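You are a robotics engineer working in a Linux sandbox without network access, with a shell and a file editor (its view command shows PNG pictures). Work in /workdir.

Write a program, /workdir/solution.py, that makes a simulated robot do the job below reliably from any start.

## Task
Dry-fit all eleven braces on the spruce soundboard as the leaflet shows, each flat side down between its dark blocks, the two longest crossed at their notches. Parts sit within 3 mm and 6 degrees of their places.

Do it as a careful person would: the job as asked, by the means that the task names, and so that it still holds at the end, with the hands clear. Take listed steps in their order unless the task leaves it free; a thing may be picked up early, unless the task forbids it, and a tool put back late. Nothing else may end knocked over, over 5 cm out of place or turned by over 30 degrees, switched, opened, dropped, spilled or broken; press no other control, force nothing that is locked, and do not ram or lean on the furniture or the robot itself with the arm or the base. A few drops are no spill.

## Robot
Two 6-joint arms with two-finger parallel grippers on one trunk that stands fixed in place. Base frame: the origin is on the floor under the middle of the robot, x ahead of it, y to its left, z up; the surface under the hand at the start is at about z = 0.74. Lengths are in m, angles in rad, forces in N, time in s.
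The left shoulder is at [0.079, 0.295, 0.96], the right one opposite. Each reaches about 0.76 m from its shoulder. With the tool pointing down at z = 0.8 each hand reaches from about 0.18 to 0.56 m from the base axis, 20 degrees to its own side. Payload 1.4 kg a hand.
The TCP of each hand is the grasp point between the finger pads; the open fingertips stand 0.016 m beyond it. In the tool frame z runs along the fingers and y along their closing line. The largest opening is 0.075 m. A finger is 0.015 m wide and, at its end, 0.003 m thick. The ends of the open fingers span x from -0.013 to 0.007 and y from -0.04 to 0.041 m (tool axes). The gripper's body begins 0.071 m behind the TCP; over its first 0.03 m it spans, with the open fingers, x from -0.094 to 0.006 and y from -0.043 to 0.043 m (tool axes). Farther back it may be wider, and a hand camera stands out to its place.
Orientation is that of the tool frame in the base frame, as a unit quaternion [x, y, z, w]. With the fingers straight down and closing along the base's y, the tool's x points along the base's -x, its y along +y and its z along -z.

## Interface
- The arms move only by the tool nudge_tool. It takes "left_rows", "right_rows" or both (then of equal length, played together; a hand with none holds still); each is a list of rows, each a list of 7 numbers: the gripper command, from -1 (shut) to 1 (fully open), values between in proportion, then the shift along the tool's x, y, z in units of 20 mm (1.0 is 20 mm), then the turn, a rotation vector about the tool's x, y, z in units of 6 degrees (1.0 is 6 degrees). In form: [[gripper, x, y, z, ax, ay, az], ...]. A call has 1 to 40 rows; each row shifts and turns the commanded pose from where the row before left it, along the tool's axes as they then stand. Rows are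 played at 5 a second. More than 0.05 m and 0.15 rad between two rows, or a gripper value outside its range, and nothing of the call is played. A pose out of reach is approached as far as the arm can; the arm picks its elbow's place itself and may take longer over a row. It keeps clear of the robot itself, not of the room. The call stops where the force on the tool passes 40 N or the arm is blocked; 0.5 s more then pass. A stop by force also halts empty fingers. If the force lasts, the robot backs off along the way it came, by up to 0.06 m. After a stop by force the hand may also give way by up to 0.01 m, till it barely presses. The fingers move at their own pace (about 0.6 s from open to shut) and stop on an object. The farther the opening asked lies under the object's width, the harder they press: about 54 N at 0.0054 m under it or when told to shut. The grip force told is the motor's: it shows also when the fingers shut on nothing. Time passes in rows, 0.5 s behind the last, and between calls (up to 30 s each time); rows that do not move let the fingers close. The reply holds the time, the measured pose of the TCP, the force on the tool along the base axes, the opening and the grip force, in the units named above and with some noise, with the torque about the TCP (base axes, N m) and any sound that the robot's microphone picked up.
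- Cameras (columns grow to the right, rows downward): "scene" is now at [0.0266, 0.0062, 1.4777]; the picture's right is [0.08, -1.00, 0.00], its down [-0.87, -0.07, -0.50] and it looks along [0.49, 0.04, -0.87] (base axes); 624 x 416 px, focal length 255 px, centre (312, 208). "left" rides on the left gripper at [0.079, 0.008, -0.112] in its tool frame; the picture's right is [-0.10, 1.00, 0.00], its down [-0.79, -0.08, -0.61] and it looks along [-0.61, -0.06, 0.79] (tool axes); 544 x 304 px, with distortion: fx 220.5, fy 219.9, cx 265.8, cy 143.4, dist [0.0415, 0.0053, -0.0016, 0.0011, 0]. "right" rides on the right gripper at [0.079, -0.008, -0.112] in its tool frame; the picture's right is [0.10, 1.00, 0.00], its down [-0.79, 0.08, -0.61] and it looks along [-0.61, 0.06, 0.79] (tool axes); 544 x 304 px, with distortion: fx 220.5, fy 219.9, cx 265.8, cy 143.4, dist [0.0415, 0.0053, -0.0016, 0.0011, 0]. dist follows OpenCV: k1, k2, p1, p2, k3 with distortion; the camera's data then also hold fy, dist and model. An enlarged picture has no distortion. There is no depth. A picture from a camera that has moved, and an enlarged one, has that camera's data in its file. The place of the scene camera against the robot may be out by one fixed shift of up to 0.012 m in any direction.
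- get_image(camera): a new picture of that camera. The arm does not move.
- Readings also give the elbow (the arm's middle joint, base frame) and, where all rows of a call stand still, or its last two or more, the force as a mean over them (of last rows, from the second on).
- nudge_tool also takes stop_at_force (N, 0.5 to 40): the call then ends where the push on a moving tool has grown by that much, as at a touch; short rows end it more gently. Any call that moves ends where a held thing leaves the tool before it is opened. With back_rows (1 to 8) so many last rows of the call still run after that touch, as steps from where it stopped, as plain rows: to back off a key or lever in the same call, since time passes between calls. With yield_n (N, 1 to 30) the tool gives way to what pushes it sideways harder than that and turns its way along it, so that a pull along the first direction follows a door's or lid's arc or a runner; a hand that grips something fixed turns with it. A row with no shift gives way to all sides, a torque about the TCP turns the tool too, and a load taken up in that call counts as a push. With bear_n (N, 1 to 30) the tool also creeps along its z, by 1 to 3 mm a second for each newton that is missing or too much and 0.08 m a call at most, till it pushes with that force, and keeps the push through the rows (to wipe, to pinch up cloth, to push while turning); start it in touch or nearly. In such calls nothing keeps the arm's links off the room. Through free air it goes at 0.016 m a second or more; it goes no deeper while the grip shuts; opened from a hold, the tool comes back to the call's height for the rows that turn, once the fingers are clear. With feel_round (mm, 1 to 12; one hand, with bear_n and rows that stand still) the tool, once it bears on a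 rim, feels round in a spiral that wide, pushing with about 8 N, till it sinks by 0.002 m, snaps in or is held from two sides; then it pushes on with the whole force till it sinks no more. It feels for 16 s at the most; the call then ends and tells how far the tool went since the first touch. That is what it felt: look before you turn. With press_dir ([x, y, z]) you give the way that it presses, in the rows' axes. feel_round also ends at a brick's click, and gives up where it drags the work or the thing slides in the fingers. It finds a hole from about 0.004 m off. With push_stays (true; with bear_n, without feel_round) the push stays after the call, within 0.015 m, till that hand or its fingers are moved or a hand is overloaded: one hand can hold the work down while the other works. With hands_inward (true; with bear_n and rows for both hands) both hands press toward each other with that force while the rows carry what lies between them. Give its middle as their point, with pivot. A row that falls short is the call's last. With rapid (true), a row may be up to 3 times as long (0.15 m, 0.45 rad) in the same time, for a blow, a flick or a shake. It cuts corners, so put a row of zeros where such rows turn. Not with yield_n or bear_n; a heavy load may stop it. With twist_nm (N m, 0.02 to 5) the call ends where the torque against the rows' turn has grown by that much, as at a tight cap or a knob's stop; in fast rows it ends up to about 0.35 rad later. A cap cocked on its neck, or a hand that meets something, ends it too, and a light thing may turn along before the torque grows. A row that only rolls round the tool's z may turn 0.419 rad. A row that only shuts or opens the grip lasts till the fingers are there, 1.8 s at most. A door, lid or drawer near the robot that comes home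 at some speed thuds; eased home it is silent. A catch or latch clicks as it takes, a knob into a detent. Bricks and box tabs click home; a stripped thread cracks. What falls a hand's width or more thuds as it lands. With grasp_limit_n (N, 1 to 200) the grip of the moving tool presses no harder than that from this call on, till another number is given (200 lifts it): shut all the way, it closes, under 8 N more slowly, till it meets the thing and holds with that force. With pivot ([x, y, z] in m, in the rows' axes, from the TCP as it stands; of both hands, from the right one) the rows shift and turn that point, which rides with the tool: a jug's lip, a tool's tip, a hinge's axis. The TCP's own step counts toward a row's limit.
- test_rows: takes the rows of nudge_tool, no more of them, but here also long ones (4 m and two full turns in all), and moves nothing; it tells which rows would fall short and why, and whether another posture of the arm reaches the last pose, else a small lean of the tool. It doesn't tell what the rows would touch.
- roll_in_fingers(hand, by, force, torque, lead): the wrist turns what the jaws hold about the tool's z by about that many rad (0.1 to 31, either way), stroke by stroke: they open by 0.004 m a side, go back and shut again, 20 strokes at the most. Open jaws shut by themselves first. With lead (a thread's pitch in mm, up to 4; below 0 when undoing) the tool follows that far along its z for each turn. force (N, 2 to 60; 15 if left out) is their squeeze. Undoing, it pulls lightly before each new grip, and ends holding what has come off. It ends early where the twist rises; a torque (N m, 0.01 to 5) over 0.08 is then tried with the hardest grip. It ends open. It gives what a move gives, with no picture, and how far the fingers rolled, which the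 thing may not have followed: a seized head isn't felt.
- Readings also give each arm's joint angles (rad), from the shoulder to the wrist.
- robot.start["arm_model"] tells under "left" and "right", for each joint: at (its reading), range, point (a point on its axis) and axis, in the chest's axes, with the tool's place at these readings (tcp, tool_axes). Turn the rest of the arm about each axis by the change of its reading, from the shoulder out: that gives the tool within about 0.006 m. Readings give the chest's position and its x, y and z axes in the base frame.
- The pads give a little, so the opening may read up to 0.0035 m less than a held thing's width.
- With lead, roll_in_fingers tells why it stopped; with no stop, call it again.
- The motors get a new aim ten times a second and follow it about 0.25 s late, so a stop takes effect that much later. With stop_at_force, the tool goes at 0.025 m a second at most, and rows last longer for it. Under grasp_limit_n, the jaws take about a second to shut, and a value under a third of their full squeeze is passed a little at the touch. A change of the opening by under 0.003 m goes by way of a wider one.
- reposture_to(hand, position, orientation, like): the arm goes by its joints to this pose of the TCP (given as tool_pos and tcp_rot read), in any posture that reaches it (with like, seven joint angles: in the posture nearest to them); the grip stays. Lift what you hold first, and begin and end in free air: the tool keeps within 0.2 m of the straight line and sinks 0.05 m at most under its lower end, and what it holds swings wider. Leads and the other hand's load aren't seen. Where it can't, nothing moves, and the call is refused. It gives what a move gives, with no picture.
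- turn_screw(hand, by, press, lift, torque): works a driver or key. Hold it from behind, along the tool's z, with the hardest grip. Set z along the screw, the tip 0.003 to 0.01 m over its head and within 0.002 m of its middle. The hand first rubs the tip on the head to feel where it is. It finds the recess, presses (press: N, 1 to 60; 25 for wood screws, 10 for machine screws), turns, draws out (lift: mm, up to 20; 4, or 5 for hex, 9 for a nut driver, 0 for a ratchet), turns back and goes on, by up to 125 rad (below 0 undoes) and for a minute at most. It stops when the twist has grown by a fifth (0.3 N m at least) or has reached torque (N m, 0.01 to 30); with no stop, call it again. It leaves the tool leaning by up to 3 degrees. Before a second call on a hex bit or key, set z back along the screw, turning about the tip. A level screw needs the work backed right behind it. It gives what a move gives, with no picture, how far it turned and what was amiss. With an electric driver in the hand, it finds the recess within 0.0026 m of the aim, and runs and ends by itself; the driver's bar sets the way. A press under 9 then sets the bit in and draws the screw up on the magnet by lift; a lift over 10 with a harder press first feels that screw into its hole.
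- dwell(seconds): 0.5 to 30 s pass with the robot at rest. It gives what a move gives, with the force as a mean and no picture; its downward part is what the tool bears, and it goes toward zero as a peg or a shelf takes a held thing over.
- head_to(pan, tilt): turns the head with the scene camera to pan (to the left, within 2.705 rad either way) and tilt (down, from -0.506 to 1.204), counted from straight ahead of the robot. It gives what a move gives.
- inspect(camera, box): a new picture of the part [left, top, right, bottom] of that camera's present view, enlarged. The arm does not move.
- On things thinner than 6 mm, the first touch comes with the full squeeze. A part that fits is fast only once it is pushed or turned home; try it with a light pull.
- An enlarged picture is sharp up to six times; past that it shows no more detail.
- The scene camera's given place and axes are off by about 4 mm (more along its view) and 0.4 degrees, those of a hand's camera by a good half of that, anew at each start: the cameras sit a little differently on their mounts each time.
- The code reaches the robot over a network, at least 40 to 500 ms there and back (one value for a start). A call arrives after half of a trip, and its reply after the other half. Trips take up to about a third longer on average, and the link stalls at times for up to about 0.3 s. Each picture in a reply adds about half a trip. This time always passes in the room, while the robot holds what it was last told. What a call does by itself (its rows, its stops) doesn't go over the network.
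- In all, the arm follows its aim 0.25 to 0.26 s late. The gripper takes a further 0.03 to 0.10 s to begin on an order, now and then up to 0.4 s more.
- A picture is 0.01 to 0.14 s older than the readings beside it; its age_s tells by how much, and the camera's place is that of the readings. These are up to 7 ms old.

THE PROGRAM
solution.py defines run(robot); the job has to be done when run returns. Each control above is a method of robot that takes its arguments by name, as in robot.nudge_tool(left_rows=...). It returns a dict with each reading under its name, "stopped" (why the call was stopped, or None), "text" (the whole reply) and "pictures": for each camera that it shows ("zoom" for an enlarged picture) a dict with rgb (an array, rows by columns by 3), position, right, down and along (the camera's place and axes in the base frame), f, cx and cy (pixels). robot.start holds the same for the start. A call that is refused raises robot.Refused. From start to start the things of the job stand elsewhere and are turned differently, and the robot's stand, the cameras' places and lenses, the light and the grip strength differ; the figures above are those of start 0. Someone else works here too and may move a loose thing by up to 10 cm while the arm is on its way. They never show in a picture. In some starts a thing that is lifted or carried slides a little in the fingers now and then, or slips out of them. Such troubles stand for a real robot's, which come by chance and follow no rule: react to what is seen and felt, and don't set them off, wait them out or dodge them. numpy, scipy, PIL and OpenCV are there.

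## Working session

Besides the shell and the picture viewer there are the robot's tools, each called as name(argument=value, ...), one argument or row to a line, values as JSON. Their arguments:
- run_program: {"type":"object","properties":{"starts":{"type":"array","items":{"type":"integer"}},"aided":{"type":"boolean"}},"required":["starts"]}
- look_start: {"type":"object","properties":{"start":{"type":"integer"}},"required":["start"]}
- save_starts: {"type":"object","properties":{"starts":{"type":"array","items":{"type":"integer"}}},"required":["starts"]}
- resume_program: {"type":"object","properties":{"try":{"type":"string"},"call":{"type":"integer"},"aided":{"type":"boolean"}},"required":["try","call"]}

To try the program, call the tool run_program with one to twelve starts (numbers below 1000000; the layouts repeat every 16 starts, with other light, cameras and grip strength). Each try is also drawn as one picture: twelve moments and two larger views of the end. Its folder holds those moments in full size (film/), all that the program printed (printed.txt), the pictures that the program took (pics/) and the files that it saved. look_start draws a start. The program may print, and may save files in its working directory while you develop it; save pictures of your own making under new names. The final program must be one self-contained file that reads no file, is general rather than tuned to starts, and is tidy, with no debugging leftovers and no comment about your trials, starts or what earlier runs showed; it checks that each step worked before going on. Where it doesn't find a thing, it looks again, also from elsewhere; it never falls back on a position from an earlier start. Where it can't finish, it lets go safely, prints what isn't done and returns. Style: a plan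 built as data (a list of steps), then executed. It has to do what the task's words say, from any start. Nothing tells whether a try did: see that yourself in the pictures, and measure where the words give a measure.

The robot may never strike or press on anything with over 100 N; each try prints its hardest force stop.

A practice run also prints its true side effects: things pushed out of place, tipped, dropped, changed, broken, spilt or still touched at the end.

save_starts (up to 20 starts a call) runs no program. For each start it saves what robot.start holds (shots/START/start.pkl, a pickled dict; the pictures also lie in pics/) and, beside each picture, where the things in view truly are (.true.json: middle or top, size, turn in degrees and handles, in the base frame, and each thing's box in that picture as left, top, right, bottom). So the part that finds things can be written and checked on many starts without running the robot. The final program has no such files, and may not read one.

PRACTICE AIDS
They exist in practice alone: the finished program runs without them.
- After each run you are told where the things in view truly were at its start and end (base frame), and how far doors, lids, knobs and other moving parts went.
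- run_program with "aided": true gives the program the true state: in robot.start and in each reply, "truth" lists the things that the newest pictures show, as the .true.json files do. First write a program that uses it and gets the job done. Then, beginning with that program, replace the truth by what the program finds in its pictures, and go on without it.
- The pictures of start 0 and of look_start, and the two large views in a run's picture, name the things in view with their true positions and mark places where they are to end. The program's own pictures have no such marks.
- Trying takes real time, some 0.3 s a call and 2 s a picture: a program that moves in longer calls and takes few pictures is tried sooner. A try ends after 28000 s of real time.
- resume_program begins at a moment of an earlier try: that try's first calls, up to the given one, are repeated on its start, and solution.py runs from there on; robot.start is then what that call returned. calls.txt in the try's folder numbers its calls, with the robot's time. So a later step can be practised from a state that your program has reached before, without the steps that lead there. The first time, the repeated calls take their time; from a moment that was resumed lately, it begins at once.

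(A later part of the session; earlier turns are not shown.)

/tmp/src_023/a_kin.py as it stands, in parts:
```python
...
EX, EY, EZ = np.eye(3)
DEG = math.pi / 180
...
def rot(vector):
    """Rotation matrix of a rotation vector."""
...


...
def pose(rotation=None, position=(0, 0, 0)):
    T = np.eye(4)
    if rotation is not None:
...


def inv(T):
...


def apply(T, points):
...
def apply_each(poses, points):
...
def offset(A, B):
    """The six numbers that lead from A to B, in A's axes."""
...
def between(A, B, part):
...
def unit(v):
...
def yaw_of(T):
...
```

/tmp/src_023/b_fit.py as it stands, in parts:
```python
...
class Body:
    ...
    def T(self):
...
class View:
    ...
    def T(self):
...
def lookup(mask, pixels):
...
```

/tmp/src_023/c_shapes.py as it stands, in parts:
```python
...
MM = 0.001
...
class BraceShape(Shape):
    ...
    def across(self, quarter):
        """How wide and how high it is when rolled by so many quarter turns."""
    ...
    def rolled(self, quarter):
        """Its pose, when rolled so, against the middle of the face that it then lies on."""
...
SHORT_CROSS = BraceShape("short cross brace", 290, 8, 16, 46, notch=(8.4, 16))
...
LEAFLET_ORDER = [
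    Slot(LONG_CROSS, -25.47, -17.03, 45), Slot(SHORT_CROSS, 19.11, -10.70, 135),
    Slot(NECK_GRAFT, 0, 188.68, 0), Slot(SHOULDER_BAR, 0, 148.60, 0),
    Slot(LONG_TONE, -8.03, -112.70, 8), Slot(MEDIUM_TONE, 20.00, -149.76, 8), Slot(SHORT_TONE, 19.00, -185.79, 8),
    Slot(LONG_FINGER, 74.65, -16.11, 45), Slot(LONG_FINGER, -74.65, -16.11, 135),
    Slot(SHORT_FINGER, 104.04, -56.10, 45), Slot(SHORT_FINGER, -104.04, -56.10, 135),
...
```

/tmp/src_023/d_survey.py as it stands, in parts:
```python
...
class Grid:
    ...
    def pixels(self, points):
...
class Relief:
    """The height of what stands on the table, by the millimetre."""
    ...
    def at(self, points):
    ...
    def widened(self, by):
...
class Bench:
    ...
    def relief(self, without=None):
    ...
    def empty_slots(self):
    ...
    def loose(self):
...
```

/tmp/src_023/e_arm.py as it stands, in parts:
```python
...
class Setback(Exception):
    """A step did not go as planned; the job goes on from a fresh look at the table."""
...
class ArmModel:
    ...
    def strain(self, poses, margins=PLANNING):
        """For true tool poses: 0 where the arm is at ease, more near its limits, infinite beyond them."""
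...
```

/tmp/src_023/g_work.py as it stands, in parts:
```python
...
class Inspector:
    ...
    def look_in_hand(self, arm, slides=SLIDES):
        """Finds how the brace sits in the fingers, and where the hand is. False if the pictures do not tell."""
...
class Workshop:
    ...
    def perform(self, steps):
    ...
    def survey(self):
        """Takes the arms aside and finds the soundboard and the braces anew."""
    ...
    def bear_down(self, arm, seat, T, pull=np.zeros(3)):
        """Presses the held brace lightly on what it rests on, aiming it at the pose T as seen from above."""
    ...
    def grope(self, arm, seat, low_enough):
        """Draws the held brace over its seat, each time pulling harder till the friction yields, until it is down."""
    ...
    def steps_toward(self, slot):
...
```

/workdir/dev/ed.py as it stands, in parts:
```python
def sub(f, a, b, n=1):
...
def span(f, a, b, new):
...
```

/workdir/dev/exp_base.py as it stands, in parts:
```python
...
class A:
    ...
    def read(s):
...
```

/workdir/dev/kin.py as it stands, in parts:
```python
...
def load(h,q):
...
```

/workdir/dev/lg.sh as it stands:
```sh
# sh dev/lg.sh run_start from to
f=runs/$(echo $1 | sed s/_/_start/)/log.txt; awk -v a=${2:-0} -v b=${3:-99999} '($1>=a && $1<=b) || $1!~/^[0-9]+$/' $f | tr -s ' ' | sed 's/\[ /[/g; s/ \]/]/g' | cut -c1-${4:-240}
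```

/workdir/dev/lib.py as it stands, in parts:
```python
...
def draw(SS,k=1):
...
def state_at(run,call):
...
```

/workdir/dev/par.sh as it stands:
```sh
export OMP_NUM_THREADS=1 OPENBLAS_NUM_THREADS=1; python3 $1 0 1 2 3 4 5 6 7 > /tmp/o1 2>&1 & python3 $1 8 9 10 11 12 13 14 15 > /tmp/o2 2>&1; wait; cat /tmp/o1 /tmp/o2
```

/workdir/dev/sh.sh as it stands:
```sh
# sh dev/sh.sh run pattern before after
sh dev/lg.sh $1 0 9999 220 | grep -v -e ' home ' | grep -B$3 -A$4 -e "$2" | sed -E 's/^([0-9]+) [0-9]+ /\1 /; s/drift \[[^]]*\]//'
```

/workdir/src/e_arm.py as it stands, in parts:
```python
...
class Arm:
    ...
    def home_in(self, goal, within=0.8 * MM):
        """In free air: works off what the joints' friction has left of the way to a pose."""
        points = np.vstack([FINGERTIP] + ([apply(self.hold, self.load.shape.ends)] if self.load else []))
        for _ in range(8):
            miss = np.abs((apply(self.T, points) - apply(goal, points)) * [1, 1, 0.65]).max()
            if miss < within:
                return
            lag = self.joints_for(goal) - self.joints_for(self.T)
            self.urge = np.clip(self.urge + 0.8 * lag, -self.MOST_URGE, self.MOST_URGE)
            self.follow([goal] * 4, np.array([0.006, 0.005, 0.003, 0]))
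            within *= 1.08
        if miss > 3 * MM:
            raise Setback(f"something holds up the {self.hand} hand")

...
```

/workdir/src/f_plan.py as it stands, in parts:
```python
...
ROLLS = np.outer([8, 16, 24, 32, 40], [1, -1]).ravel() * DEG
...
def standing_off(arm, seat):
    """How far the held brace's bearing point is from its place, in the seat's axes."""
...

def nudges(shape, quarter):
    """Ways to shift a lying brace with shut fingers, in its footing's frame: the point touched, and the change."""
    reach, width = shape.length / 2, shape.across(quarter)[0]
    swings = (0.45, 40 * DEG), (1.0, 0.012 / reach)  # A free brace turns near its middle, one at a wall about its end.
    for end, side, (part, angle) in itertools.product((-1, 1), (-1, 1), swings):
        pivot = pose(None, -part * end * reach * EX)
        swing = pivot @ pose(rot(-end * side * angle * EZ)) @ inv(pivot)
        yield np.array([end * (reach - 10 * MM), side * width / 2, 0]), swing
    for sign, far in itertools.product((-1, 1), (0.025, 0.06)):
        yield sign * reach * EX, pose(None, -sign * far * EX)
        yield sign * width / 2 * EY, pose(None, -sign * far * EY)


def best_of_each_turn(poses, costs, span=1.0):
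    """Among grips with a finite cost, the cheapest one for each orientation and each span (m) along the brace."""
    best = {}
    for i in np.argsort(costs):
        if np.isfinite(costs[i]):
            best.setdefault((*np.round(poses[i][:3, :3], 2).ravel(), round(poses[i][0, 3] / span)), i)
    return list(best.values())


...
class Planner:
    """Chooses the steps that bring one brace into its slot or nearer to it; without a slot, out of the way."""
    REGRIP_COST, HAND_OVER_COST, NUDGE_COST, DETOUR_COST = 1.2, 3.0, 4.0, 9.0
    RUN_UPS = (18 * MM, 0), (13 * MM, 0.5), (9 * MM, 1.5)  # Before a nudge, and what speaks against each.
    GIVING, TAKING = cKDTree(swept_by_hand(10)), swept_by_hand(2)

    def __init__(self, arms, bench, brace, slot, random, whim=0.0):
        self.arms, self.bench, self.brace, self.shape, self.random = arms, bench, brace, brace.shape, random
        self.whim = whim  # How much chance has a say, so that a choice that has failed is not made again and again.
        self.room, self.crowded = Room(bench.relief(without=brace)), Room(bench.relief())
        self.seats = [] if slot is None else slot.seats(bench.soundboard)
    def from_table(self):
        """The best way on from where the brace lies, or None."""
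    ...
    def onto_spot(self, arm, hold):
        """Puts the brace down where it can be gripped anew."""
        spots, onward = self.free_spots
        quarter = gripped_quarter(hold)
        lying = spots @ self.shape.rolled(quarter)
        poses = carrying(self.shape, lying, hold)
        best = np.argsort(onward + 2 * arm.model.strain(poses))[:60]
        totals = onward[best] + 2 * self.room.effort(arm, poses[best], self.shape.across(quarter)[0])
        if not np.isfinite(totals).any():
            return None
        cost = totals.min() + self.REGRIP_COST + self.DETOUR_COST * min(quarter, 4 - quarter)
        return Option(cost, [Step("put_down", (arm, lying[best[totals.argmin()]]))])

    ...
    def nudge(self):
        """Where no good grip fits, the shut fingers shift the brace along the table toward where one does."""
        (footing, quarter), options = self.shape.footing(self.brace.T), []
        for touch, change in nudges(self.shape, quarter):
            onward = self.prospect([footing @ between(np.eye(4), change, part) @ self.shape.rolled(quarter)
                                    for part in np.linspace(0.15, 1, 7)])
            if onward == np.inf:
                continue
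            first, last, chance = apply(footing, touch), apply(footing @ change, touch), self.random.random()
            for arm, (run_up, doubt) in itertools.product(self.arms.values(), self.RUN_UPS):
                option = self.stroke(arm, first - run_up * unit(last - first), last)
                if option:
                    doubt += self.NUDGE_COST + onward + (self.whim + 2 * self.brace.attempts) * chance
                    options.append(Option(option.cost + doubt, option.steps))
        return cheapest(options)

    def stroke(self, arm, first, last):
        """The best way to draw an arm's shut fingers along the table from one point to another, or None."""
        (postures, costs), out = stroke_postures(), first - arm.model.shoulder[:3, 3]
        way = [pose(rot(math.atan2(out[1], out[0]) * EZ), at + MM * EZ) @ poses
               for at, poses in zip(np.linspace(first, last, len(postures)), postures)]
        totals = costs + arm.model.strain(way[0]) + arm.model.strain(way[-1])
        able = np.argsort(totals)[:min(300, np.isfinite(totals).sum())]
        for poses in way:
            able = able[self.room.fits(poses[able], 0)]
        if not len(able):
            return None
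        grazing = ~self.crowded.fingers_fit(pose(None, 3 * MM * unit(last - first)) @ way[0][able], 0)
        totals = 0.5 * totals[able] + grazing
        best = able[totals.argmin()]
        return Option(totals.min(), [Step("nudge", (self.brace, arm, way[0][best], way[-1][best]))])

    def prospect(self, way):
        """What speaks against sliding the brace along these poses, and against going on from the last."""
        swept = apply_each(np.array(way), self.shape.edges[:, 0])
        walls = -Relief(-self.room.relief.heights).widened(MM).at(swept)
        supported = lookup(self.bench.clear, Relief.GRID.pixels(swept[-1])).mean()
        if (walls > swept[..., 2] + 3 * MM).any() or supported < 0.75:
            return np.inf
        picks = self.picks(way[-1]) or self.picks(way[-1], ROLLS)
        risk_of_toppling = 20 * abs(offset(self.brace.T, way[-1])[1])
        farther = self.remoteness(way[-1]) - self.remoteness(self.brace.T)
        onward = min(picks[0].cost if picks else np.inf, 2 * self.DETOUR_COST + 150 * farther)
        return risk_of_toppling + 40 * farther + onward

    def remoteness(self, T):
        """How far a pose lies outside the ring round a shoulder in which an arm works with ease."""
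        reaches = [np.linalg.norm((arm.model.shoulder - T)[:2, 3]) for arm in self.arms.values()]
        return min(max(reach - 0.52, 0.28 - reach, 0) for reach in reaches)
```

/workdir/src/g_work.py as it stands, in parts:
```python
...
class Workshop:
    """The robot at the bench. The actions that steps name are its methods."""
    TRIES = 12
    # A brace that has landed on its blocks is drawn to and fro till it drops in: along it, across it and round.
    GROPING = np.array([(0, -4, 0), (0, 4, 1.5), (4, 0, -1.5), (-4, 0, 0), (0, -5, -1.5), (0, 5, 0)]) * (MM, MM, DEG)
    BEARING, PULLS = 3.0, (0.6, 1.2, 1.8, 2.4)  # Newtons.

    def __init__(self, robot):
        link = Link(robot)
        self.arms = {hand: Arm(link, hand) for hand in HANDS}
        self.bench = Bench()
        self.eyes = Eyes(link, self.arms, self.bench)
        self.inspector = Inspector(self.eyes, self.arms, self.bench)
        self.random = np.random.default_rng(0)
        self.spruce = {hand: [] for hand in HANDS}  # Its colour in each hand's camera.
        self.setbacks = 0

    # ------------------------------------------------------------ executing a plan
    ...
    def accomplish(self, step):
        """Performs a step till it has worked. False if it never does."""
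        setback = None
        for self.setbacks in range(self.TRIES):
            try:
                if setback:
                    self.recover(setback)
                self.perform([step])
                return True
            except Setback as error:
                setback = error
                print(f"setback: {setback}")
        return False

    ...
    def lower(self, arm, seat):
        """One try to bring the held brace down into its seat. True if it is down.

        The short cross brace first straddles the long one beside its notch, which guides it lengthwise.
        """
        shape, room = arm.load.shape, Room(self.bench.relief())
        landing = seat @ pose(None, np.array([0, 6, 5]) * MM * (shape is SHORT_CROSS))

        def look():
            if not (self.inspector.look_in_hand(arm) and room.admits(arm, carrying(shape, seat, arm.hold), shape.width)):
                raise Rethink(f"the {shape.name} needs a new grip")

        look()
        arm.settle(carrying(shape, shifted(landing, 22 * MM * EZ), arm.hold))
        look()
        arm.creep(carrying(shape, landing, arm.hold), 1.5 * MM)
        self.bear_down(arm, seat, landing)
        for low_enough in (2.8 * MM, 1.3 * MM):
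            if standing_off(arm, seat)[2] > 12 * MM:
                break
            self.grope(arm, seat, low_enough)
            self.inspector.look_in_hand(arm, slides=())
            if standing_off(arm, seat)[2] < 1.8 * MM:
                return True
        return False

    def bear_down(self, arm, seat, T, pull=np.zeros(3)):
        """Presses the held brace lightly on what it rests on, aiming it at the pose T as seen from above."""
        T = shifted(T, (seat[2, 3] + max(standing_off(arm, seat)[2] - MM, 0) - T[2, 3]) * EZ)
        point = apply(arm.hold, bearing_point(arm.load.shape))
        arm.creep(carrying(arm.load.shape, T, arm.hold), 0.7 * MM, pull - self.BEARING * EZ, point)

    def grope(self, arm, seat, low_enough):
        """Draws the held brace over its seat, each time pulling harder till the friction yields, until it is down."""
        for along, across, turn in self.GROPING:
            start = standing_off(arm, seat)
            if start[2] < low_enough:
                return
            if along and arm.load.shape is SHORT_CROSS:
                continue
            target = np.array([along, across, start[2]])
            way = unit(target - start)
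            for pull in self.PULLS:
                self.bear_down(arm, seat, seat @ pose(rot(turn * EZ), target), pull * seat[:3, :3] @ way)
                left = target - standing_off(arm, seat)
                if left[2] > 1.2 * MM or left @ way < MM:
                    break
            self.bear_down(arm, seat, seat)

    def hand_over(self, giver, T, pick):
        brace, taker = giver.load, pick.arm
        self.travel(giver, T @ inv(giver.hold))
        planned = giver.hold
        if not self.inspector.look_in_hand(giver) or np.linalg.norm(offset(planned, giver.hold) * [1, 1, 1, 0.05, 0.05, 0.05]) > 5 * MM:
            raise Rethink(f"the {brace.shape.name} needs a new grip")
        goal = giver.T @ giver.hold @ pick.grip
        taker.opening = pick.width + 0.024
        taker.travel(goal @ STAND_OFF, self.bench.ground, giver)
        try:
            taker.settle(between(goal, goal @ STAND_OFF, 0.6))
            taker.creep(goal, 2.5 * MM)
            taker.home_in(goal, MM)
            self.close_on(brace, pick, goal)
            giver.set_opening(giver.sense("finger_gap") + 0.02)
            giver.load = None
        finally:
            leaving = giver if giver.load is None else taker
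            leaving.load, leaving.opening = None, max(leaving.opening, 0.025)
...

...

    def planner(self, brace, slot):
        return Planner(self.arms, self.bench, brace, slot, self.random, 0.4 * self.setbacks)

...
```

View /workdir/dev/a.png

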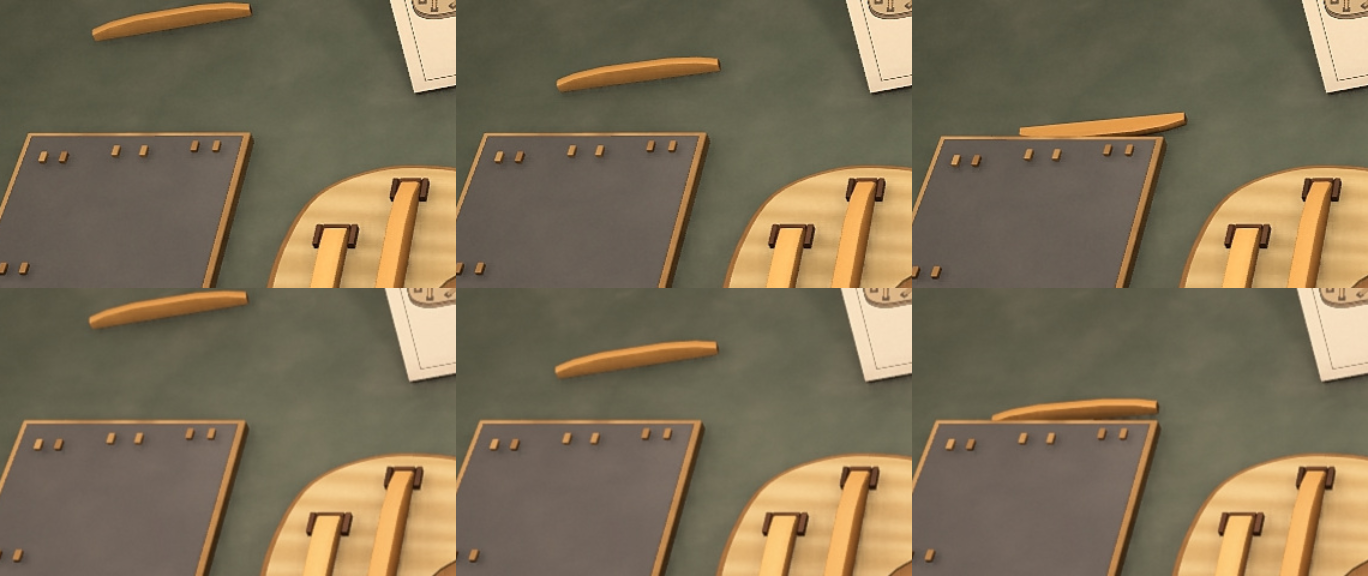

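```bash
cd /workdir && cat dev/ed.py && cat > /tmp/e1.py <<'E'
exec(open('dev/ed.py').read())
span(F,'def nudges(shape, quarter):','def best_of_each_turn','''def nudges(shape, quarter):
    """Ways to shift a lying brace with shut fingers: the point touched and the change, in its footing's frame,
    and how far the tool's z may point along the stroke. Trailing fingers pin the brace, so that it does not turn.
    """
    reach, width = shape.length / 2, shape.across(quarter)[0]
    swings = (0.45, 40 * DEG), (1.0, 0.012 / reach)  # A free brace turns near its middle, one at a wall about its end.
    for end, side in itertools.product((-1, 1), (-1, 1)):
        touch = np.array([end * (reach - 10 * MM), side * width / 2, 0])
        for part, angle in swings:
            pivot = pose(None, -part * end * reach * EX)
            yield touch, pivot @ pose(rot(-end * side * angle * EZ)) @ inv(pivot), (-0.25, 1)
        for far in (0.02, 0.045):
            yield touch, pose(None, -side * far * EY), (-1, -0.6)
    for sign, far in itertools.product((-1, 1), (0.025, 0.06)):
        yield sign * reach * EX, pose(None, -sign * far * EX), (-1, 1)
        yield sign * width / 2 * EY, pose(None, -sign * far * EY), (-0.6, 1)


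''')
sub(F,'''        (footing, quarter), options = self.shape.footing(self.brace.T), []
        for touch, change in nudges(self.shape, quarter):
            onward = self.prospect([footing @ between(np.eye(4), change, part) @ self.shape.rolled(quarter)
                                    for part in np.linspace(0.15, 1, 7)])
''','''        (footing, quarter), options = self.shape.footing(self.brace.T), []
        for touch, change, leads in nudges(self.shape, quarter):
            onward = self.prospect(footing @ change @ self.shape.rolled(quarter))
''')
sub(F,'unit(last - first), last)','unit(last - first), last, leads)')
sub(F,'def stroke(self, arm, first, last):','def stroke(self, arm, first, last, leads):')
sub(F,'''        totals = costs + arm.model.strain(way[0]) + arm.model.strain(way[-1])
''','''        lead = way[0][:, :3, 2] @ unit(last - first)
        totals = costs + arm.model.strain(way[0]) + arm.model.strain(way[-1])
        totals[lead != np.clip(lead, *leads)] = np.inf
''')
span(F,'    def prospect(self, way):','    def remoteness','''    def prospect(self, T):
        """What speaks against sliding the brace to the pose T, or somewhat beyond, and against going on from there."""
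        way = np.array([between(self.brace.T, T, part) for part in np.linspace(0.15, 1.4, 9)])
        swept = apply_each(way, self.shape.edges[:, 0])
        walls = -Relief(-self.room.relief.heights).widened(MM).at(swept)
        supported = lookup(self.bench.clear, Relief.GRID.pixels(swept[-1])).mean()
        if (walls > swept[..., 2] + 3 * MM).any() or supported < 0.75:
            return np.inf
        picks = self.picks(T) or self.picks(T, ROLLS)
        risk_of_toppling = 20 * abs(offset(self.brace.T, T)[1])
        farther = self.remoteness(T) - self.remoteness(self.brace.T)
        onward = min(picks[0].cost if picks else np.inf, 2 * self.DETOUR_COST + 150 * farther)
        return risk_of_toppling + 40 * farther + onward

''')
sub(F,'REGRIP_COST, HAND_OVER_COST, NUDGE_COST, DETOUR_COST = 1.2, 3.0, 4.0, 9.0','REGRIP_COST, HAND_OVER_COST, NUDGE_COST, DETOUR_COST, RIGHTING_COST = 1.2, 3.0, 4.0, 9.0, 25.0')
sub(F,'self.DETOUR_COST * min(quarter, 4 - quarter)','self.RIGHTING_COST * min(quarter, 4 - quarter)')
E
python3 /tmp/e1.py; cat > dev/t31.py <<'E'
exec(open('dev/lib.py').read())
for a in sys.argv[1:]:
  run,call=a.split(':')
  b,arms,l=state_at(run,int(call))
  slot=b.empty_slots()[0];br=[r for r in b.loose() if r.shape is slot.shape][0]
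  print(a,slot.shape.name,br.T[:3,3]*1e3,'yaw',yaw_of(br.T)/DEG,'q',slot.shape.footing(br.T)[1])
  P=Planner(arms,b,br,slot,np.random.default_rng(0))
  footing,q=slot.shape.footing(br.T)
  pk=P.picks(br.T) or P.picks(br.T,ROLLS);print('pick',pk and pk[0].cost)
  for touch,change,leads in nudges(slot.shape,q):
    on=P.prospect(footing@change@slot.shape.rolled(q));first,last=apply(footing,touch),apply(footing@change,touch)
    o=[P.stroke(arm,first-r*unit(last-first),last,leads) for arm in arms.values() for r,_ in P.RUN_UPS]
    if any(o): print('  ',touch*1e3,offset(np.eye(4),change)[[0,1,5]]*[1e3,1e3,57.3],'onward %.1f'%on,[x and round(float(x.cost),1) for x in o])
  t=time.time();o=P.from_table();print(o and (o.cost,[s.action for s in o.steps]),time.time()-t)
E
python3 dev/t31.py 023_53:523 023_53:547 023_53:570 023_69:593;python3 dev/t30.py 023_44:461 | tail -1
```

```text
def sub(f, a, b, n=1):
    s = open(f).read(); assert a in s, (f, a); open(f, 'w').write(s.replace(a, b) if n == 0 else s.replace(a, b, n))
def span(f, a, b, new):
    s = open(f).read(); i = s.index(a); j = s.index(b, i) if b else len(s); open(f, 'w').write(s[:i] + new + s[j:])
A,B,C,D,E,F,G=['src/%s.py'%n for n in 'a_kin b_fit c_shapes d_survey e_arm f_plan g_work'.split()]
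023_53:523 short tone bar [ 768.68  445.33  740.04] yaw -75.88935438621695 q 0
pick []
   [-43.    3.5   0. ] [  0. -20.   0.] onward 14.6 [1.8, 1.7, 1.8, None, None, None]
   [-43.    3.5   0. ] [  0. -45.   0.] onward 10.4 [0.9, 1.7, 1.7, None, None, None]
   [ 43.    3.5   0. ] [  0. -20.   0.] onward 14.6 [None, None, 1.7, None, None, None]
   [-53.  -0.  -0.] [ 25.   0.   0.] onward 18.3 [0.7, 0.7, 1.7, None, None, None]
   [-53.  -0.  -0.] [ 60.   0.   0.] onward 19.0 [0.7, 0.7, 1.7, None, None, None]
   [ 53.   0.   0.] [-25.   0.   0.] onward 17.9 [0.6, 0.7, 1.6, None, None, None]
   [ 53.   0.   0.] [-60.   0.   0.] onward 18.0 [0.6, 0.7, 1.6, None, None, None]
(np.float64(15.270254634975403), ['nudge']) 2.954960346221924
023_53:547 short tone bar [ 718.94  426.42  739.96] yaw -78.93926195581662 q 0
pick 9.842021998094301
   [-43.   -3.5   0. ] [  5.58  15.33 -40.  ] onward 5.5 [0.4, 0.4, 0.4, None, None, None]
   [-43.   -3.5   0. ] [  1.35  11.9  -12.97] onward 20.5 [0.3, 0.3, 0.3, None, None, None]
   [-43.    3.5   0. ] [  0. -20.   0.] onward 9.1 [0.3, 0.3, 1.3, None, None, None]
   [-43.    3.5   0. ] [  0. -45.   0.] onward inf [0.4, 1.3, 1.3, None, None, None]
   [43.  -3.5  0. ] [-5.58 15.33 40.  ] onward 3.6 [0.6, 0.6, 0.6, None, None, None]
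   [43.  -3.5  0. ] [-1.35 11.9  12.97] onward 11.1 [0.3, 0.3, 0.3, None, None, None]
   [ 43.    3.5   0. ] [  0. -20.   0.] onward 9.1 [0.3, 0.3, 1.3, None, None, None]
   [ 43.    3.5   0. ] [  0. -45.   0.] onward inf [0.3, 0.3, 1.3, None, None, None]
   [-53.  -0.  -0.] [ 25.   0.   0.] onward 10.2 [0.3, 0.3, 0.4, None, None, None]
   [-0.  -3.5 -0. ] [  0.  25.   0.] onward 23.1 [0.3, 0.3, 0.3, None, None, None]
   [-53.  -0.  -0.] [ 60.   0.   0.] onward 10.9 [0.2, 0.2, 0.4, None, None, None]
   [ 53.   0.   0.] [-25.   0.   0.] onward 9.8 [0.3, 0.3, 1.2, None, None, None]
   [ 0.   3.5  0. ] [  0. -25.   0.] onward 9.0 [0.4, 1.3, 1.3, None, None, None]
   [ 53.   0.   0.] [-60.   0.   0.] onward 10.2 [0.3, 0.2, 1.2, None, None, None]
(np.float64(8.241046482438003), ['nudge']) 2.0790910720825195
023_53:570 short tone bar [ 674.39  409.65  743.45] yaw -82.3919011532578 q 1
pick []
   [ 53.   0.   0.] [-25.   0.   0.] onward inf [0.1, 0.1, 0.2, None, None, None]
   [ 53.   0.   0.] [-60.   0.   0.] onward inf [0.1, 0.1, 0.3, None, None, None]
None 1.4093029499053955
023_69:593 short tone bar [ 668.36  427.67  743.58] yaw -83.72010507016796 q 3
pick []
   [-53.  -0.  -0.] [ 25.   0.   0.] onward 17.6 [None, 1.3, 1.3, None, None, None]
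   [-53.  -0.  -0.] [ 60.   0.   0.] onward 17.4 [None, 1.3, 1.2, None, None, None]
   [ 53.   0.   0.] [-25.   0.   0.] onward inf [0.1, 0.1, 0.2, None, None, None]
   [ 53.   0.   0.] [-60.   0.   0.] onward inf [0.1, 0.1, 0.2, None, None, None]
(np.float64(23.199703284862025), ['nudge']) 1.1187005043029785
(np.float64(19.11116406762764), ['pick_up', 'hand_over', 'put_down']) 13.05643343925476
```

```bash
cd /workdir && cat > /tmp/e2.py <<'E'
exec(open('dev/ed.py').read())
sub(F,'''        swept = apply_each(way, self.shape.edges[:, 0])
        walls = -Relief(-self.room.relief.heights).widened(MM).at(swept)
''','''        swept, (along, across) = apply_each(way, self.shape.edges[:, 0]), np.abs(offset(self.brace.T, T)[:2])
        walls = -Relief(-self.room.relief.heights).widened(MM + 0.15 * along).at(swept)  # A grazed wall only guides it.
''')
sub(F,'''        risk_of_toppling = 20 * abs(offset(self.brace.T, T)[1])
        farther =''','''        risk_of_toppling, farther = 20 * across,''')
span(G,'        self.bear_down(arm, seat, landing)\n','    def bear_down','''        self.bear_down(arm, seat, landing)
        if shape is SHORT_CROSS and standing_off(arm, seat)[2] < 12 * MM:
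            self.draw(arm, seat, 0, -4 * MM, 0)
            if standing_off(arm, seat)[2] < 6 * MM:
                self.bear_down(arm, seat, seat)
        for low_enough in (2.8 * MM, 1.3 * MM):
            if standing_off(arm, seat)[2] > (4 if shape is SHORT_CROSS else 12) * MM:
                break
            for change in self.GROPING:
                if standing_off(arm, seat)[2] > low_enough:
                    self.draw(arm, seat, *change)
                    self.bear_down(arm, seat, seat)
            self.inspector.look_in_hand(arm, slides=())
            if standing_off(arm, seat)[2] < 1.8 * MM:
                return True
        return False

''')
sub(G,'''        The short cross brace first straddles the long one beside its notch, which guides it lengthwise.
''','''        The short cross brace first straddles the long one beside its notch, which guides it lengthwise.
        It gets one stroke toward the notch and no more, since groping up there could tip the long one over.
''')
span(G,'    def grope(self','    def hand_over','''    def draw(self, arm, seat, along, across, turn):
        """Draws the held brace over its seat, pulling harder till the friction yields or the brace sinks."""
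        start = standing_off(arm, seat)
        target = np.array([along, across, start[2]])
        way = unit(target - start)
        for pull in self.PULLS:
            self.bear_down(arm, seat, seat @ pose(rot(turn * EZ), target), pull * seat[:3, :3] @ way)
            left = target - standing_off(arm, seat)
            if left[2] > (2.5 if arm.load.shape is SHORT_CROSS else 1.2) * MM or left @ way < MM:
                return

''')
sub(G,'    TRIES = 12\n','    TRIES, ROUNDS = 12, 20  # For one step: how often it may meet a setback, and how often it may go for a brace.\n')
sub(G,'        self.setbacks = 0\n','        self.setbacks = self.rounds = 0\n')
sub(G,'''        setback = None
        for self.setbacks''','''        setback, self.rounds = None, 0
        for self.setbacks''')
span(G,'        for _ in range(8):\n            due','    def planner','''        while due := [s for s in self.bench.empty_slots() if LEAFLET_ORDER.index(s) <= LEAFLET_ORDER.index(slot)]:
            self.rounds += 1
            if self.rounds > self.ROUNDS:
                raise Setback(f"the {due[0].shape.name} gets no nearer to its place")
            steps = self.steps_toward(due[0])
            self.perform(steps)
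            if steps[-1].action in ("insert", "put_down"):
                self.survey()

''')
E
python3 /tmp/e2.py; python3 --version; python3 dev/ins.py runs/023_start{22,23,24,27,31,33,34,35,51,69} | cut -c1-330; for r in 22 23 27; do echo "-- $r"; sh dev/sh.sh 023_$r SETBACK 4 3 | cut -c1-190; done
```

```text
Python 3.13.15
023_start22  lc:L+0/-0[0] sc:L+42/48[2] fn:R-3/0_put fn:L+3/-0! fn:L-3/0[0] ts:L+0/14[0] lt:R+0/0[0] mt:R+0/0[0] st:L-3/27[0] lf:L+0/14[0] lf:L+0/0[0] sf:R+0/27[0] sf:L+0/0[0]
023_start23  lc:L+0/-0[0] sc:L+85/48_put sc:L+9/14[3] fn:R+0/27! fn:R+3/37_put fn:L+3/-0[0] ts:L+0/14[0] lt:R+24/14q3>L-24/27!_put lt:L-19/-14q3! lt:L-19/-0q3>R+24/27[0] mt:R+0/14[0] st:L-16/-0r24_put st:R+0/14[0] lf:L+0/0_put lf:R+3/37[0] lf:L+9/14q1>R-16/37[0] sf:R+0/37[0] sf:L+0/0[0]
023_start24  lc:L+0/-0[0] sc:R-9/48[2] fn:R-3/0_put fn:L+3/-0[0] ts:L-6/0[0] nudge lt:R-24/27q3>L+14/48[2] mt:R+0/27[0] st:L+0/27_put st:R-0/14[0] lf:L+0/0_put lf:R-0/37[0] lf:L-3/14[2] sf:R+0/0_put sf:R+0/37[0] sf:L+4/27[X][X][0]
023_start27  lc:L+0/-0_put lc:R+0/0[0] sc:R+42/0[2] fn:R+0/37[0] ts:L+0/14[0] lt:R+14/27r24[0] mt:R-0/44! nudge mt:R-8/27q3! mt:R-12/37q3>L+24/0_put mt:R+4/14[0] st:L+0/0_put st:R+3/-0[0] lf:L+0/0_put lf:R+0/27[0] lf:L+0/27[X][9] sf:R+0/27[0] sf:L+0/27[0]
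023_start31  lc:L+0/-0[0] sc:R+9/-0[3] fn:R-3/0_put fn:L+3/-0[0] ts:L+0/0[0] lt:R+5/14[0] mt:R-16/-0q1! mt:R+0/14[0] st:L+0/0_put st:R+0/-0[0] lf:L-0/-14[0] lf:L-6/14[0] sf:R+4/14[0] sf:L+0/0[0]
023_start33  lc:L+0/-0[0] sc:L+60/48[3] fn:R-3/0_put fn:L+3/-0[0] ts:L+0/0[0] lt:R+0/0[0] mt:R+0/0[0] st:L+13/0q3! st:L-6/48[0] lf:L+0/-27[0] lf:L+0/0[0] sf:R+0/27[0] sf:L+0/0[0]
023_start34  lc:L-0/14[0] sc:R+9/-0[2] fn:R-7/37[0] ts:L-72/14_put ts:L+0/0[0] lt:R+0/0[0] mt:R+0/27[0] st:L+0/14_put st:R+0/-0[0] lf:L+0/0_put lf:R+3/14[0] lf:L+0/14[0] sf:R+0/27[0] sf:L+0/14[0]
023_start35  lc:L-0/14_put lc:R+0/27[0] sc:R+9/-0_put sc:L+9/37[3] fn:R-3/0_put fn:L+3/14[0] ts:L-0/44! ts:L+0/27[0] lt:R-5/14[0] mt:R+0/27[0] st:L+0/0_put st:R-0/14[0] lf:L+0/0_put lf:R+0/44[0] lf:L+0/14[2] sf:R-4/44[0] sf:L+7/14[0]
023_start51  lc:L-0/14_put lc:R+0/27[0] sc:R+0/27_put sc:L+9/27![X]_put sc:L+9/37[X][3] fn:R-3/14_put fn:L+3/14[0] ts:L-0/44[0] lt:R-5/14[0] mt:R+0/27[0] st:L+0/0_put st:R-0/14[0] lf:L+0/0_put lf:R+0/44[0] lf:L+0/14[2] sf:R-4/44[0] sf:L+7/14[2]
023_start69  lc:L+0/-0[0] sc:R+0/27_put sc:L-0/14[3] fn:R+7/14_put fn:L+3/-0[0] ts:L+0/0[0] lt:R-14/44q2! lt:R-10/44[0] mt:R+0/14[0] nudge nudge nudge! st:L+38/27r24! st:L+22/14r24_put st:R+6/14[0] lf:L-0/44[0] lf:L+3/14[0] sf:L-0/-14! sf:L-0/-14_put sf:R+0/44[0] sf:R-0/-14[0]
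-- 22
 292 566 inhand 89%195,86%246,94%494 52/66 62/88 35/60 0.38 slid [0. 0.1 0.1 0.3 -0.6] ends [-0. -0.8 -0.6 22.5 21.5] TRUE d[60 -3 0] t1(0)
 293 572 creep [0 0 0] ends [0.7 -1.3 -1.5 2.9 3.]
 294 574 creep [0 0 2] ends [0.5 1.5 1.1 -0.1 -0.]
 299 577 inhand 90%174,89%217,90%429 64/65 33/72 53/79 0.48 slid [1.6 -0.2 -0.2 -2.7 1.3] ends [2.1 -0.7 -0.5 -3.2 1.] TRUE d[60 -3 -5] t4(2)
 313 608 SETBACK the flat neck graft does not lie where it was
 313 608 examine 94%264,79%115,89%268 52/132 83/126 45/129 0.39 SEAT [0.6 -0. -0.1 -0. -0.] roll 0 cam [-0.5 0.7 -0.2] TRUE d[61 -4 -4] t4(0)
 325 611 survey XX......... board [-0. 0. 0.]
 325 611 == PICK flat neck graft L-3/0 q0 roll0 c0.1 [414.1 286.4 763.9]
-- 23
 246 482 inhand 94%325,98%489,93%447 52/54 182/182 205/225 0.76 slid [0.2 0.5 -0.1 -0.4 0.4] ends [-0.6 0.3 -0.9 0.6 0.] TRUE d[6 -2 0] t1(0)
 259 509 examine 94%518,92%442,97%769 276/279 203/215 218/275 0.76 SEAT [-0.4 -0.2 -0.5 0. 0.] roll 0 cam [-0.5 -1.3 0.2] TRUE d[6 -2 0] t0(0)
 267 509 survey XX......... board [0. 0. -0.]
 267 509 == PICK flat neck graft R+0/27 q0 roll0 c0.6 [563.2 -447. 740.2]
 278 534 SETBACK the flat neck graft does not lie where it was
 278 534 examine 0%0,0%0,w,w,66%309 127/128 121/121 7/117 0.57 moved [-1.3 0.4 -0.1 -0.2 -0.7] roll -0 cam [-3.4 1.2 0.9] TRUE d[6 -4 0] t0(1)
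 292 546 survey XX......... board [0. -0. 0.]
 292 546 == PICK flat neck graft R+3/37 q0 roll0 c0.7 [563.2 -447. 740.3]
--
 449 851 examine 98%164,0%0,96%170 170/180 164/180 114/115 0.84 moved [-0.7 -1.1 -0.8 0.4 0.4] roll 2 cam [0.4 0.4 0.1] TRUE d[7 -2 -1] t67(88)
 454 866 close: off [1.1 0.9 0.5] gap 14.1 of 15.0 F 22.7
 456 870 == HANDOVER L-24/27 q0 roll0 c0.0 [511.3 53.9 806.1]
 462 879 UNSURE 96%213,94%388,85%600 64/78 23/63 91/110 0.61 slid [-0. 0. -0. 0. -0.] ends [4.9 -5.4 -5.5 5.5 5.6] TRUE d[7 -1 -2] t18(49)
 462 879 SETBACK the long tone bar needs a new grip
 466 883 == PUT [357.2 28.1 743.5]
 472 894 inhand 94%289,94%82,84%485 57/76 52/97 102/148 0.47 slid [0.4 -1.3 -1. 0.6 0.2] ends [-1.5 -77. -75.3 1. -1.7] TRUE d[7 -1 -1] t58(89)
 474 905 creep [0 -3 0] ends [0.9 -3.2 -4. -0.2 -0.]
 475 908 creep [0 0 0] ends [-0.8 -1.6 -1.1 -0.1 0.4]
 490 926 survey XXXX....... board [-0. 0. 0.]
 490 926 == PICK long tone bar L-19/-14 q3 roll0 c0.4 [354.7 27.2 743.5]
 497 968 examine 94%352,91%591,96%276 180/180 180/180 134/148 0.89 moved [-0.1 -0.1 0.2 1. -0.4] roll 1 cam [0.2 -0.2 0.] TRUE d[6 -2 1] t90(89)
 507 989 SETBACK something holds up the left hand
 523 1007 survey XXXX....... board [0. -0. 0.]
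 523 1007 == PICK long tone bar L-19/-0 q3 roll0 c0.4 [354.4 27.3 743.5]
 531 1047 examine 94%349,90%582,95%271 178/180 163/180 121/134 0.84 moved [-0.1 0. -0.5 0.1 0.2] roll 1 cam [-0.3 -0.2 -0.] TRUE d[6 -2 1] t90(88)
-- 27
 422 842 examine 98%414,76%374,96%666 172/172 146/163 142/166 0.71 SEAT [0.6 -0.1 -0. 0. -0.] roll -0 cam [-0.5 1. 0.6] TRUE d[-1 -8 1] t0(0)
 430 842 survey XXXXX...... board [0. -0. 0.]
 430 842 == PICK medium tone bar R-0/44 q0 roll0 c1.0 [546.3 -554.3 745.9]
 437 866 examine 0%0,0%0,60%508 152/154 137/154 106/115 0.86 moved [-0.6 0.2 1.3 0.2 1.3] roll 2 cam [-0.4 -1. -0.4] TRUE d[-2 -9 1] t6(5)
 447 888 SETBACK something holds up the right hand
 462 904 survey XXXXX...... board [-0. 0. -0.]
 462 904 == NUDGE medium tone bar [-62.9 -21.4 1.9] [-28.1 28.5] at [545.6 -553.5] yaw 48 tilt 10
 469 924 examine 0%0,0%0,0%0 152/154 153/158 141/158 0.88 moved [-0.4 0.5 -0. 1.3 0.9] roll 2 cam [0.1 0.5 -0.3] TRUE d[-2 -9 2] t6(6)
 471 934 tip [-2. 1.2 -0.9]
 472 941 tip [2.6 -9.1 -0.4]
 484 953 survey XXXXX...... board [0. 0. -0.]
 484 953 == PICK medium tone bar R-8/27 q3 roll0 c0.3 [530.2 -540.3 750.8]
 491 992 SETBACK the medium tone bar does not lie where it was
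 491 992 examine 0%0,0%0,90%319 144/156 139/156 5/123 0.55 moved [-0.4 -0.9 -1.1 1.5 1.3] roll 1 cam [-0.1 -0.4 -0.3] TRUE d[-3 -8 1] t84(88)
 505 1005 survey XXXXX...... board [0. -0. 0.]
 505 1005 == PICK medium tone bar R-12/37 q3 roll0 c0.6 [522.3 -606.6 743.8]
```

```bash
cd /workdir && grep -h -A1 'holds up' runs/023_*/log.txt runs/019_*/log.txt | grep home; echo; grep -h ' home ' runs/023_*/log.txt | awk '{print $4}' | sort -n | uniq -c | tr '\n' ' '; echo; sh dev/sh.sh 023_24 NOTDOWN 26 0 | cut -c1-150 | sed -E 's/inhand [^ ]+ //; s/TRUE.*//' | head -34; sed -n '/^class Eyes/,$p' src/e_arm.py
```

```text
 507  989   home 8 [-0.6 -0.1  6.3] [-2.4  2.9 -1.1]
 447  888   home 8 [-1.2 -0.1 -0.4] [-1.5  1.9 -3. ]
 622 1272   home 8 [ 3.3  0.2  7.6] [ 4.5  0.   6.2]
 343  724   home 8 [ 1.3  0.3  4.1] [-2.6  3.3 -4.6]
 847 1759   home 8 [ 0.4  3.   8.6] [-2.2  4.3  0.3]

     34 0      65 1      99 2      32 3       9 4       3 5       4 6       4 7       4 8 
 880 1654 creep [0 -4 2] ends [-2. -1.4 -1. 2.9 2.6]
 881 1657 creep [0 0 2] ends [-2.2 0.7 0.7 2.8 2.5]
 882 1661 creep [0 4 2] ends [-2.6 -1.8 -1. 2.6 2.2]
 883 1664 creep [0 4 1] ends [-2.4 -1.4 -0.5 2.5 2.1]
 884 1667 creep [0 4 1] ends [-2.2 -0.6 0.3 2.6 2.3]
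 885 1670 creep [0 4 1] ends [-2. -0.3 0.4 2.9 2.5]
 886 1674 creep [0 0 2] ends [-2.3 0.1 0.3 3. 2.5]
 887 1678 creep [4 0 2] ends [-2.3 1.6 0.7 3.3 2.3]
 888 1681 creep [4 0 2] ends [-2.2 1.1 0.2 3.2 2.4]
 889 1684 creep [4 0 2] ends [-1.8 0.2 -0.8 3.2 2.3]
 890 1686 creep [4 0 2] ends [-1.5 2.6 1.7 3.5 2.7]
 891 1690 creep [0 0 2] ends [-2.1 -0. -0.1 2.3 2.]
 892 1694 creep [-4 0 1] ends [-2.9 -0.7 -0.8 1.9 2.]
 893 1696 creep [-4 0 1] ends [-3.2 -0.9 -1. 1.9 2.]
 894 1700 creep [0 0 1] ends [-2.7 -1.1 -1. 2.2 2.]
 895 1704 creep [0 -5 1] ends [-2.4 -0. -0.9 2.4 2.2]
 896 1706 creep [0 -5 1] ends [-2.3 -0.3 -1.1 2.6 2.3]
 897 1709 creep [0 -5 1] ends [-2. -0.6 -1.3 2.9 2.5]
 898 1712 creep [0 -5 2] ends [-1.8 -0.8 -1.5 2.9 2.5]
 899 1716 creep [0 0 2] ends [-2.4 -1.2 -1.5 2.3 1.9]
 900 1720 creep [0 5 1] ends [-2.1 -0.8 -1. 2.5 2.2]
 901 1723 creep [0 5 1] ends [-2.3 0.5 -0. 2.2 1.7]
 902 1725 creep [0 5 1] ends [-2.1 0.7 0.3 2.5 2.]
 903 1728 creep [0 5 1] ends [-2.1 0.9 0.5 2.2 2.]
 904 1732 creep [0 0 1] ends [-1.9 -0.9 -0.9 2.3 2.]
 909 1735 25/31 24/34 11/26 0.38 slid [-1.9 -0.4 -0.4 1.3 1.] ends [-3.9 0.3 0.3 3.8 3.2] 
 909 1735 NOTDOWN
--
 962 1875 creep [0 -4 7] ends [0.7 -1.3 -1.2 8. 8.1]
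 963 1878 creep [0 -4 7] ends [0.6 -1.7 -1.6 7.9 8.2]
 964 1881 creep [0 0 7] ends [0.8 -0.5 -0.6 8.2 8.2]
 965 1885 creep [0 4 7] ends [0.4 -0.8 -0. 7.8 7.8]
 966 1888 creep [0 4 7] ends [0.5 -0.2 0.8 7.8 8.]
 967 1891 creep [0 4 7] ends [0.5 -0. 0.9 7.8 7.8]
class Eyes:
    """Takes pictures and marks in them what the robot itself hides."""
    TABLE = box((0.17, -0.76, TABLE_Z), (0.9, 0.76, TABLE_Z))

    def __init__(self, link, arms, bench):
        self.link, self.arms, self.bench = link, arms, bench
        self.wide = None

    def turn_head(self, pan, tilt):
        self.link.call("head_to", pan=pan, tilt=tilt)
        self.wide = self.link.call("get_image", camera="scene")["pictures"]["scene"]

    def enlarged(self, camera, corners):
        return self.link.call("inspect", camera=camera, box=np.ravel(corners).tolist())["pictures"]["zoom"]

    def stitched(self, points, f):
        """A scene picture with the focal length f that covers the points, put together from enlarged parts."""
        X = apply(inv(camera_pose(self.wide)), points)
        centre, size = np.array([self.wide["cx"], self.wide["cy"]]), np.array(self.wide["rgb"].shape[1::-1])
        zoom, overlap = f / self.wide["f"], 8
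        pixels, whole = np.clip(self.wide["f"] * X[:, :2] / X[:, 2:] + centre, 0, size) * zoom, np.floor(size * zoom)
        low, high = pixels.min(0), pixels.max(0)
        counts = np.maximum(np.ceil((high - low) / size - 0.2), 1).astype(int)
        span = np.minimum(counts * (size - overlap) + overlap, whole).astype(int)
        origin = np.round(np.clip((low + high - span) / 2, 0, whole - span))
        rgb, centre = np.zeros((span[1], span[0], 3), np.uint8), centre * zoom - origin
        for x in np.round(np.linspace(0, span[0] - size[0], counts[0])):
            for y in np.round(np.linspace(0, span[1] - size[1], counts[1])):
                corner = origin + [x, y]
                part = self.enlarged("scene", np.array([corner, corner + size]) / zoom)
                scale = f / part["f"]
                shift = centre - 0.5 - scale * (np.array([part["cx"], part["cy"]]) - 0.5)
                cv2.warpAffine(part["rgb"], np.column_stack([scale * np.eye(2), shift]), tuple(span.tolist()), rgb,
                               cv2.INTER_LINEAR, cv2.BORDER_TRANSPARENT)
        return dict(part, rgb=rgb, f=f, cx=centre[0], cy=centre[1])

    def scene(self, points=TABLE, f=1200.0):
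        picture = self.stitched(points, f)
        told = Body(camera_pose(picture))
        if self.bench.scene_error is None:
            view = View(picture, Body(np.eye(4), [4 * MM, 4 * MM, 8 * MM, 0.007, 0.007, 0.007], told))
        else:
            view = View(picture, Body(self.bench.scene_error, parent=told))
        view.hidden = view.paint([solid for arm in self.arms.values() for solid in arm.solids()], 3)
        return view

    def hand(self, arm, points=None):
        """A view from an arm's own camera, once it is at rest: the whole, or enlarged round the points."""
        plain = self.link.first_pictures[arm.hand]
        span = size = np.array(plain["rgb"].shape[1::-1], float)
        low = np.zeros(2)
        if points is not None:
            X = apply(inv(arm.T @ arm.model.mount), points)
            lens = np.array([[plain["f"], 0, plain["cx"]], [0, plain["f"], plain["cy"]], [0, 0, 1]], float)
            pixels = cv2.projectPoints(X, np.zeros(3), np.zeros(3), lens, np.array(plain["dist"], float))[0][:, 0]
            span = size * np.clip(1.1 * (np.ptp(pixels, axis=0) / size).max(), 1 / 5.5, 1)
            low = np.clip((pixels.min(0) + pixels.max(0) - span) / 2, 0, size - span)
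        for _ in range(6):
            before, picture = arm.as_read(), self.enlarged(arm.hand, [low, low + span])
            self.link.call("dwell", seconds=0.5)
            if distance(before, arm.as_read(), 0.1) < MM:
                break
        view = View(picture, Body(arm.T @ arm.model.mount, 2 * arm.model.doubt(*arm.state())))
        own = [apply(arm.T, solid) for solid in finger_solids(arm.sense("finger_gap")) + [PALM]]
        view.hidden = view.paint(own, 3 if points is None else 7 * view.f / plain["f"]) | view.paint(self.arms[OTHER[arm.hand]].solids(), 3)
        return view
```

```bash
cd /workdir && sh mk.sh dev/hooks.py && cat mk.sh dev/only.py && sh dev/par.sh dev/t9.py 2>&1 | cut -c1-220 | tail -20
```

```text
2478 solution.py
# sh mk.sh [dev files...] : build solution.py
cat src/*.py "$@" > solution.py && python3 -c "import ast;ast.parse(open('solution.py').read())" && wc -l solution.py

ONLY = [6]
def _run(robot):
    w = Workshop(robot)
    LEAFLET_ORDER[:] = [LEAFLET_ORDER[i] for i in ONLY] + [s for i, s in enumerate(LEAFLET_ORDER) if i not in ONLY]
    plan = [Step("get_ready", ())] + [Step("calibrate", (a,)) for a in w.arms.values()] + [Step("fit_brace", (s,)) for s in LEAFLET_ORDER[:len(ONLY)]]
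    Workshop.TRIES = 5
    print(all(w.accomplish(s) for s in plan))
0 5s 0:L+0/0 1:R+9/14 2:R-3/0>L+3/0 3:L+0/0 4:R+0/0 5:R-12/27 6:L-3/37 7:L+0/0 8:L+0/0 9:R+7/14 10:L+0/0
1 15s 0:L+0/0 1:R+0/27>L+9/0 2:R-3/0>L+3/0 3:L+0/0 4:R+0/0 5:R+0/0 6:L+13/0=HO(0.40,-0.06)=R-19/0(5.0) 7:L-0/-14 8:L+0/0 9:R+0/27 10:L+0/0
2 5s 0:L+0/0 1:R+9/0 2:R-7/37 3:L-72/14>(5.1)L+0/0 4:R+0/0 5:R+0/27 6:L+0/14>R+0/0 7:L+0/0>R-0/14 8:L+0/14 9:R+0/27 10:L+0/14
3 41s 0:L-0/14>(4.8)R+0/27 1:R+0/27>(5.8)L+9/27 2:R-3/14>L+3/14 3:L-0/44 4:R+0/27 5:R-12/27=HO(0.54,-0.00)=L+32/48(6.2) 6:L+0/0>R+0/27 7:L+0/0>R+6/44 8:L+0/14 9:L-7/14>R+4/48 10:R+0/0
4 6s 0:L+0/0 1:R+9/0 2:R-3/0>L+3/0 3:L+0/0 4:R+0/0 5:R-12/27 6:L+0/0>R+0/0 7:L+0/0>R+0/27 8:L+0/0 9:L+4/-14>R+0/27 10:R+0/0
Traceback (most recent call last):
  File "/workdir/dev/t9.py", line 16, in <module>
    ft,q=br.shape.footing(br.T);sh=(st.details[3]-st.details[2])[:3,3];t,c=min(nudges(br.shape,q),key=lambda n:np.linalg.norm(apply(ft@n[1],n[0])-apply(st.details[3],FINGERTIP)));br.T=ft@c@br.shape.rolled(q);o+='NUDGE%s 
                                                                       ^^^
ValueError: too many values to unpack (expected 2)
Traceback (most recent call last):
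  File "/workdir/dev/t9.py", line 16, in <module>
    ft,q=br.shape.footing(br.T);sh=(st.details[3]-st.details[2])[:3,3];t,c=min(nudges(br.shape,q),key=lambda n:np.linalg.norm(apply(ft@n[1],n[0])-apply(st.details[3],FINGERTIP)));br.T=ft@c@br.shape.rolled(q);o+='NUDGE%s 
                                                                       ^^^
ValueError: too many values to unpack (expected 2)
```

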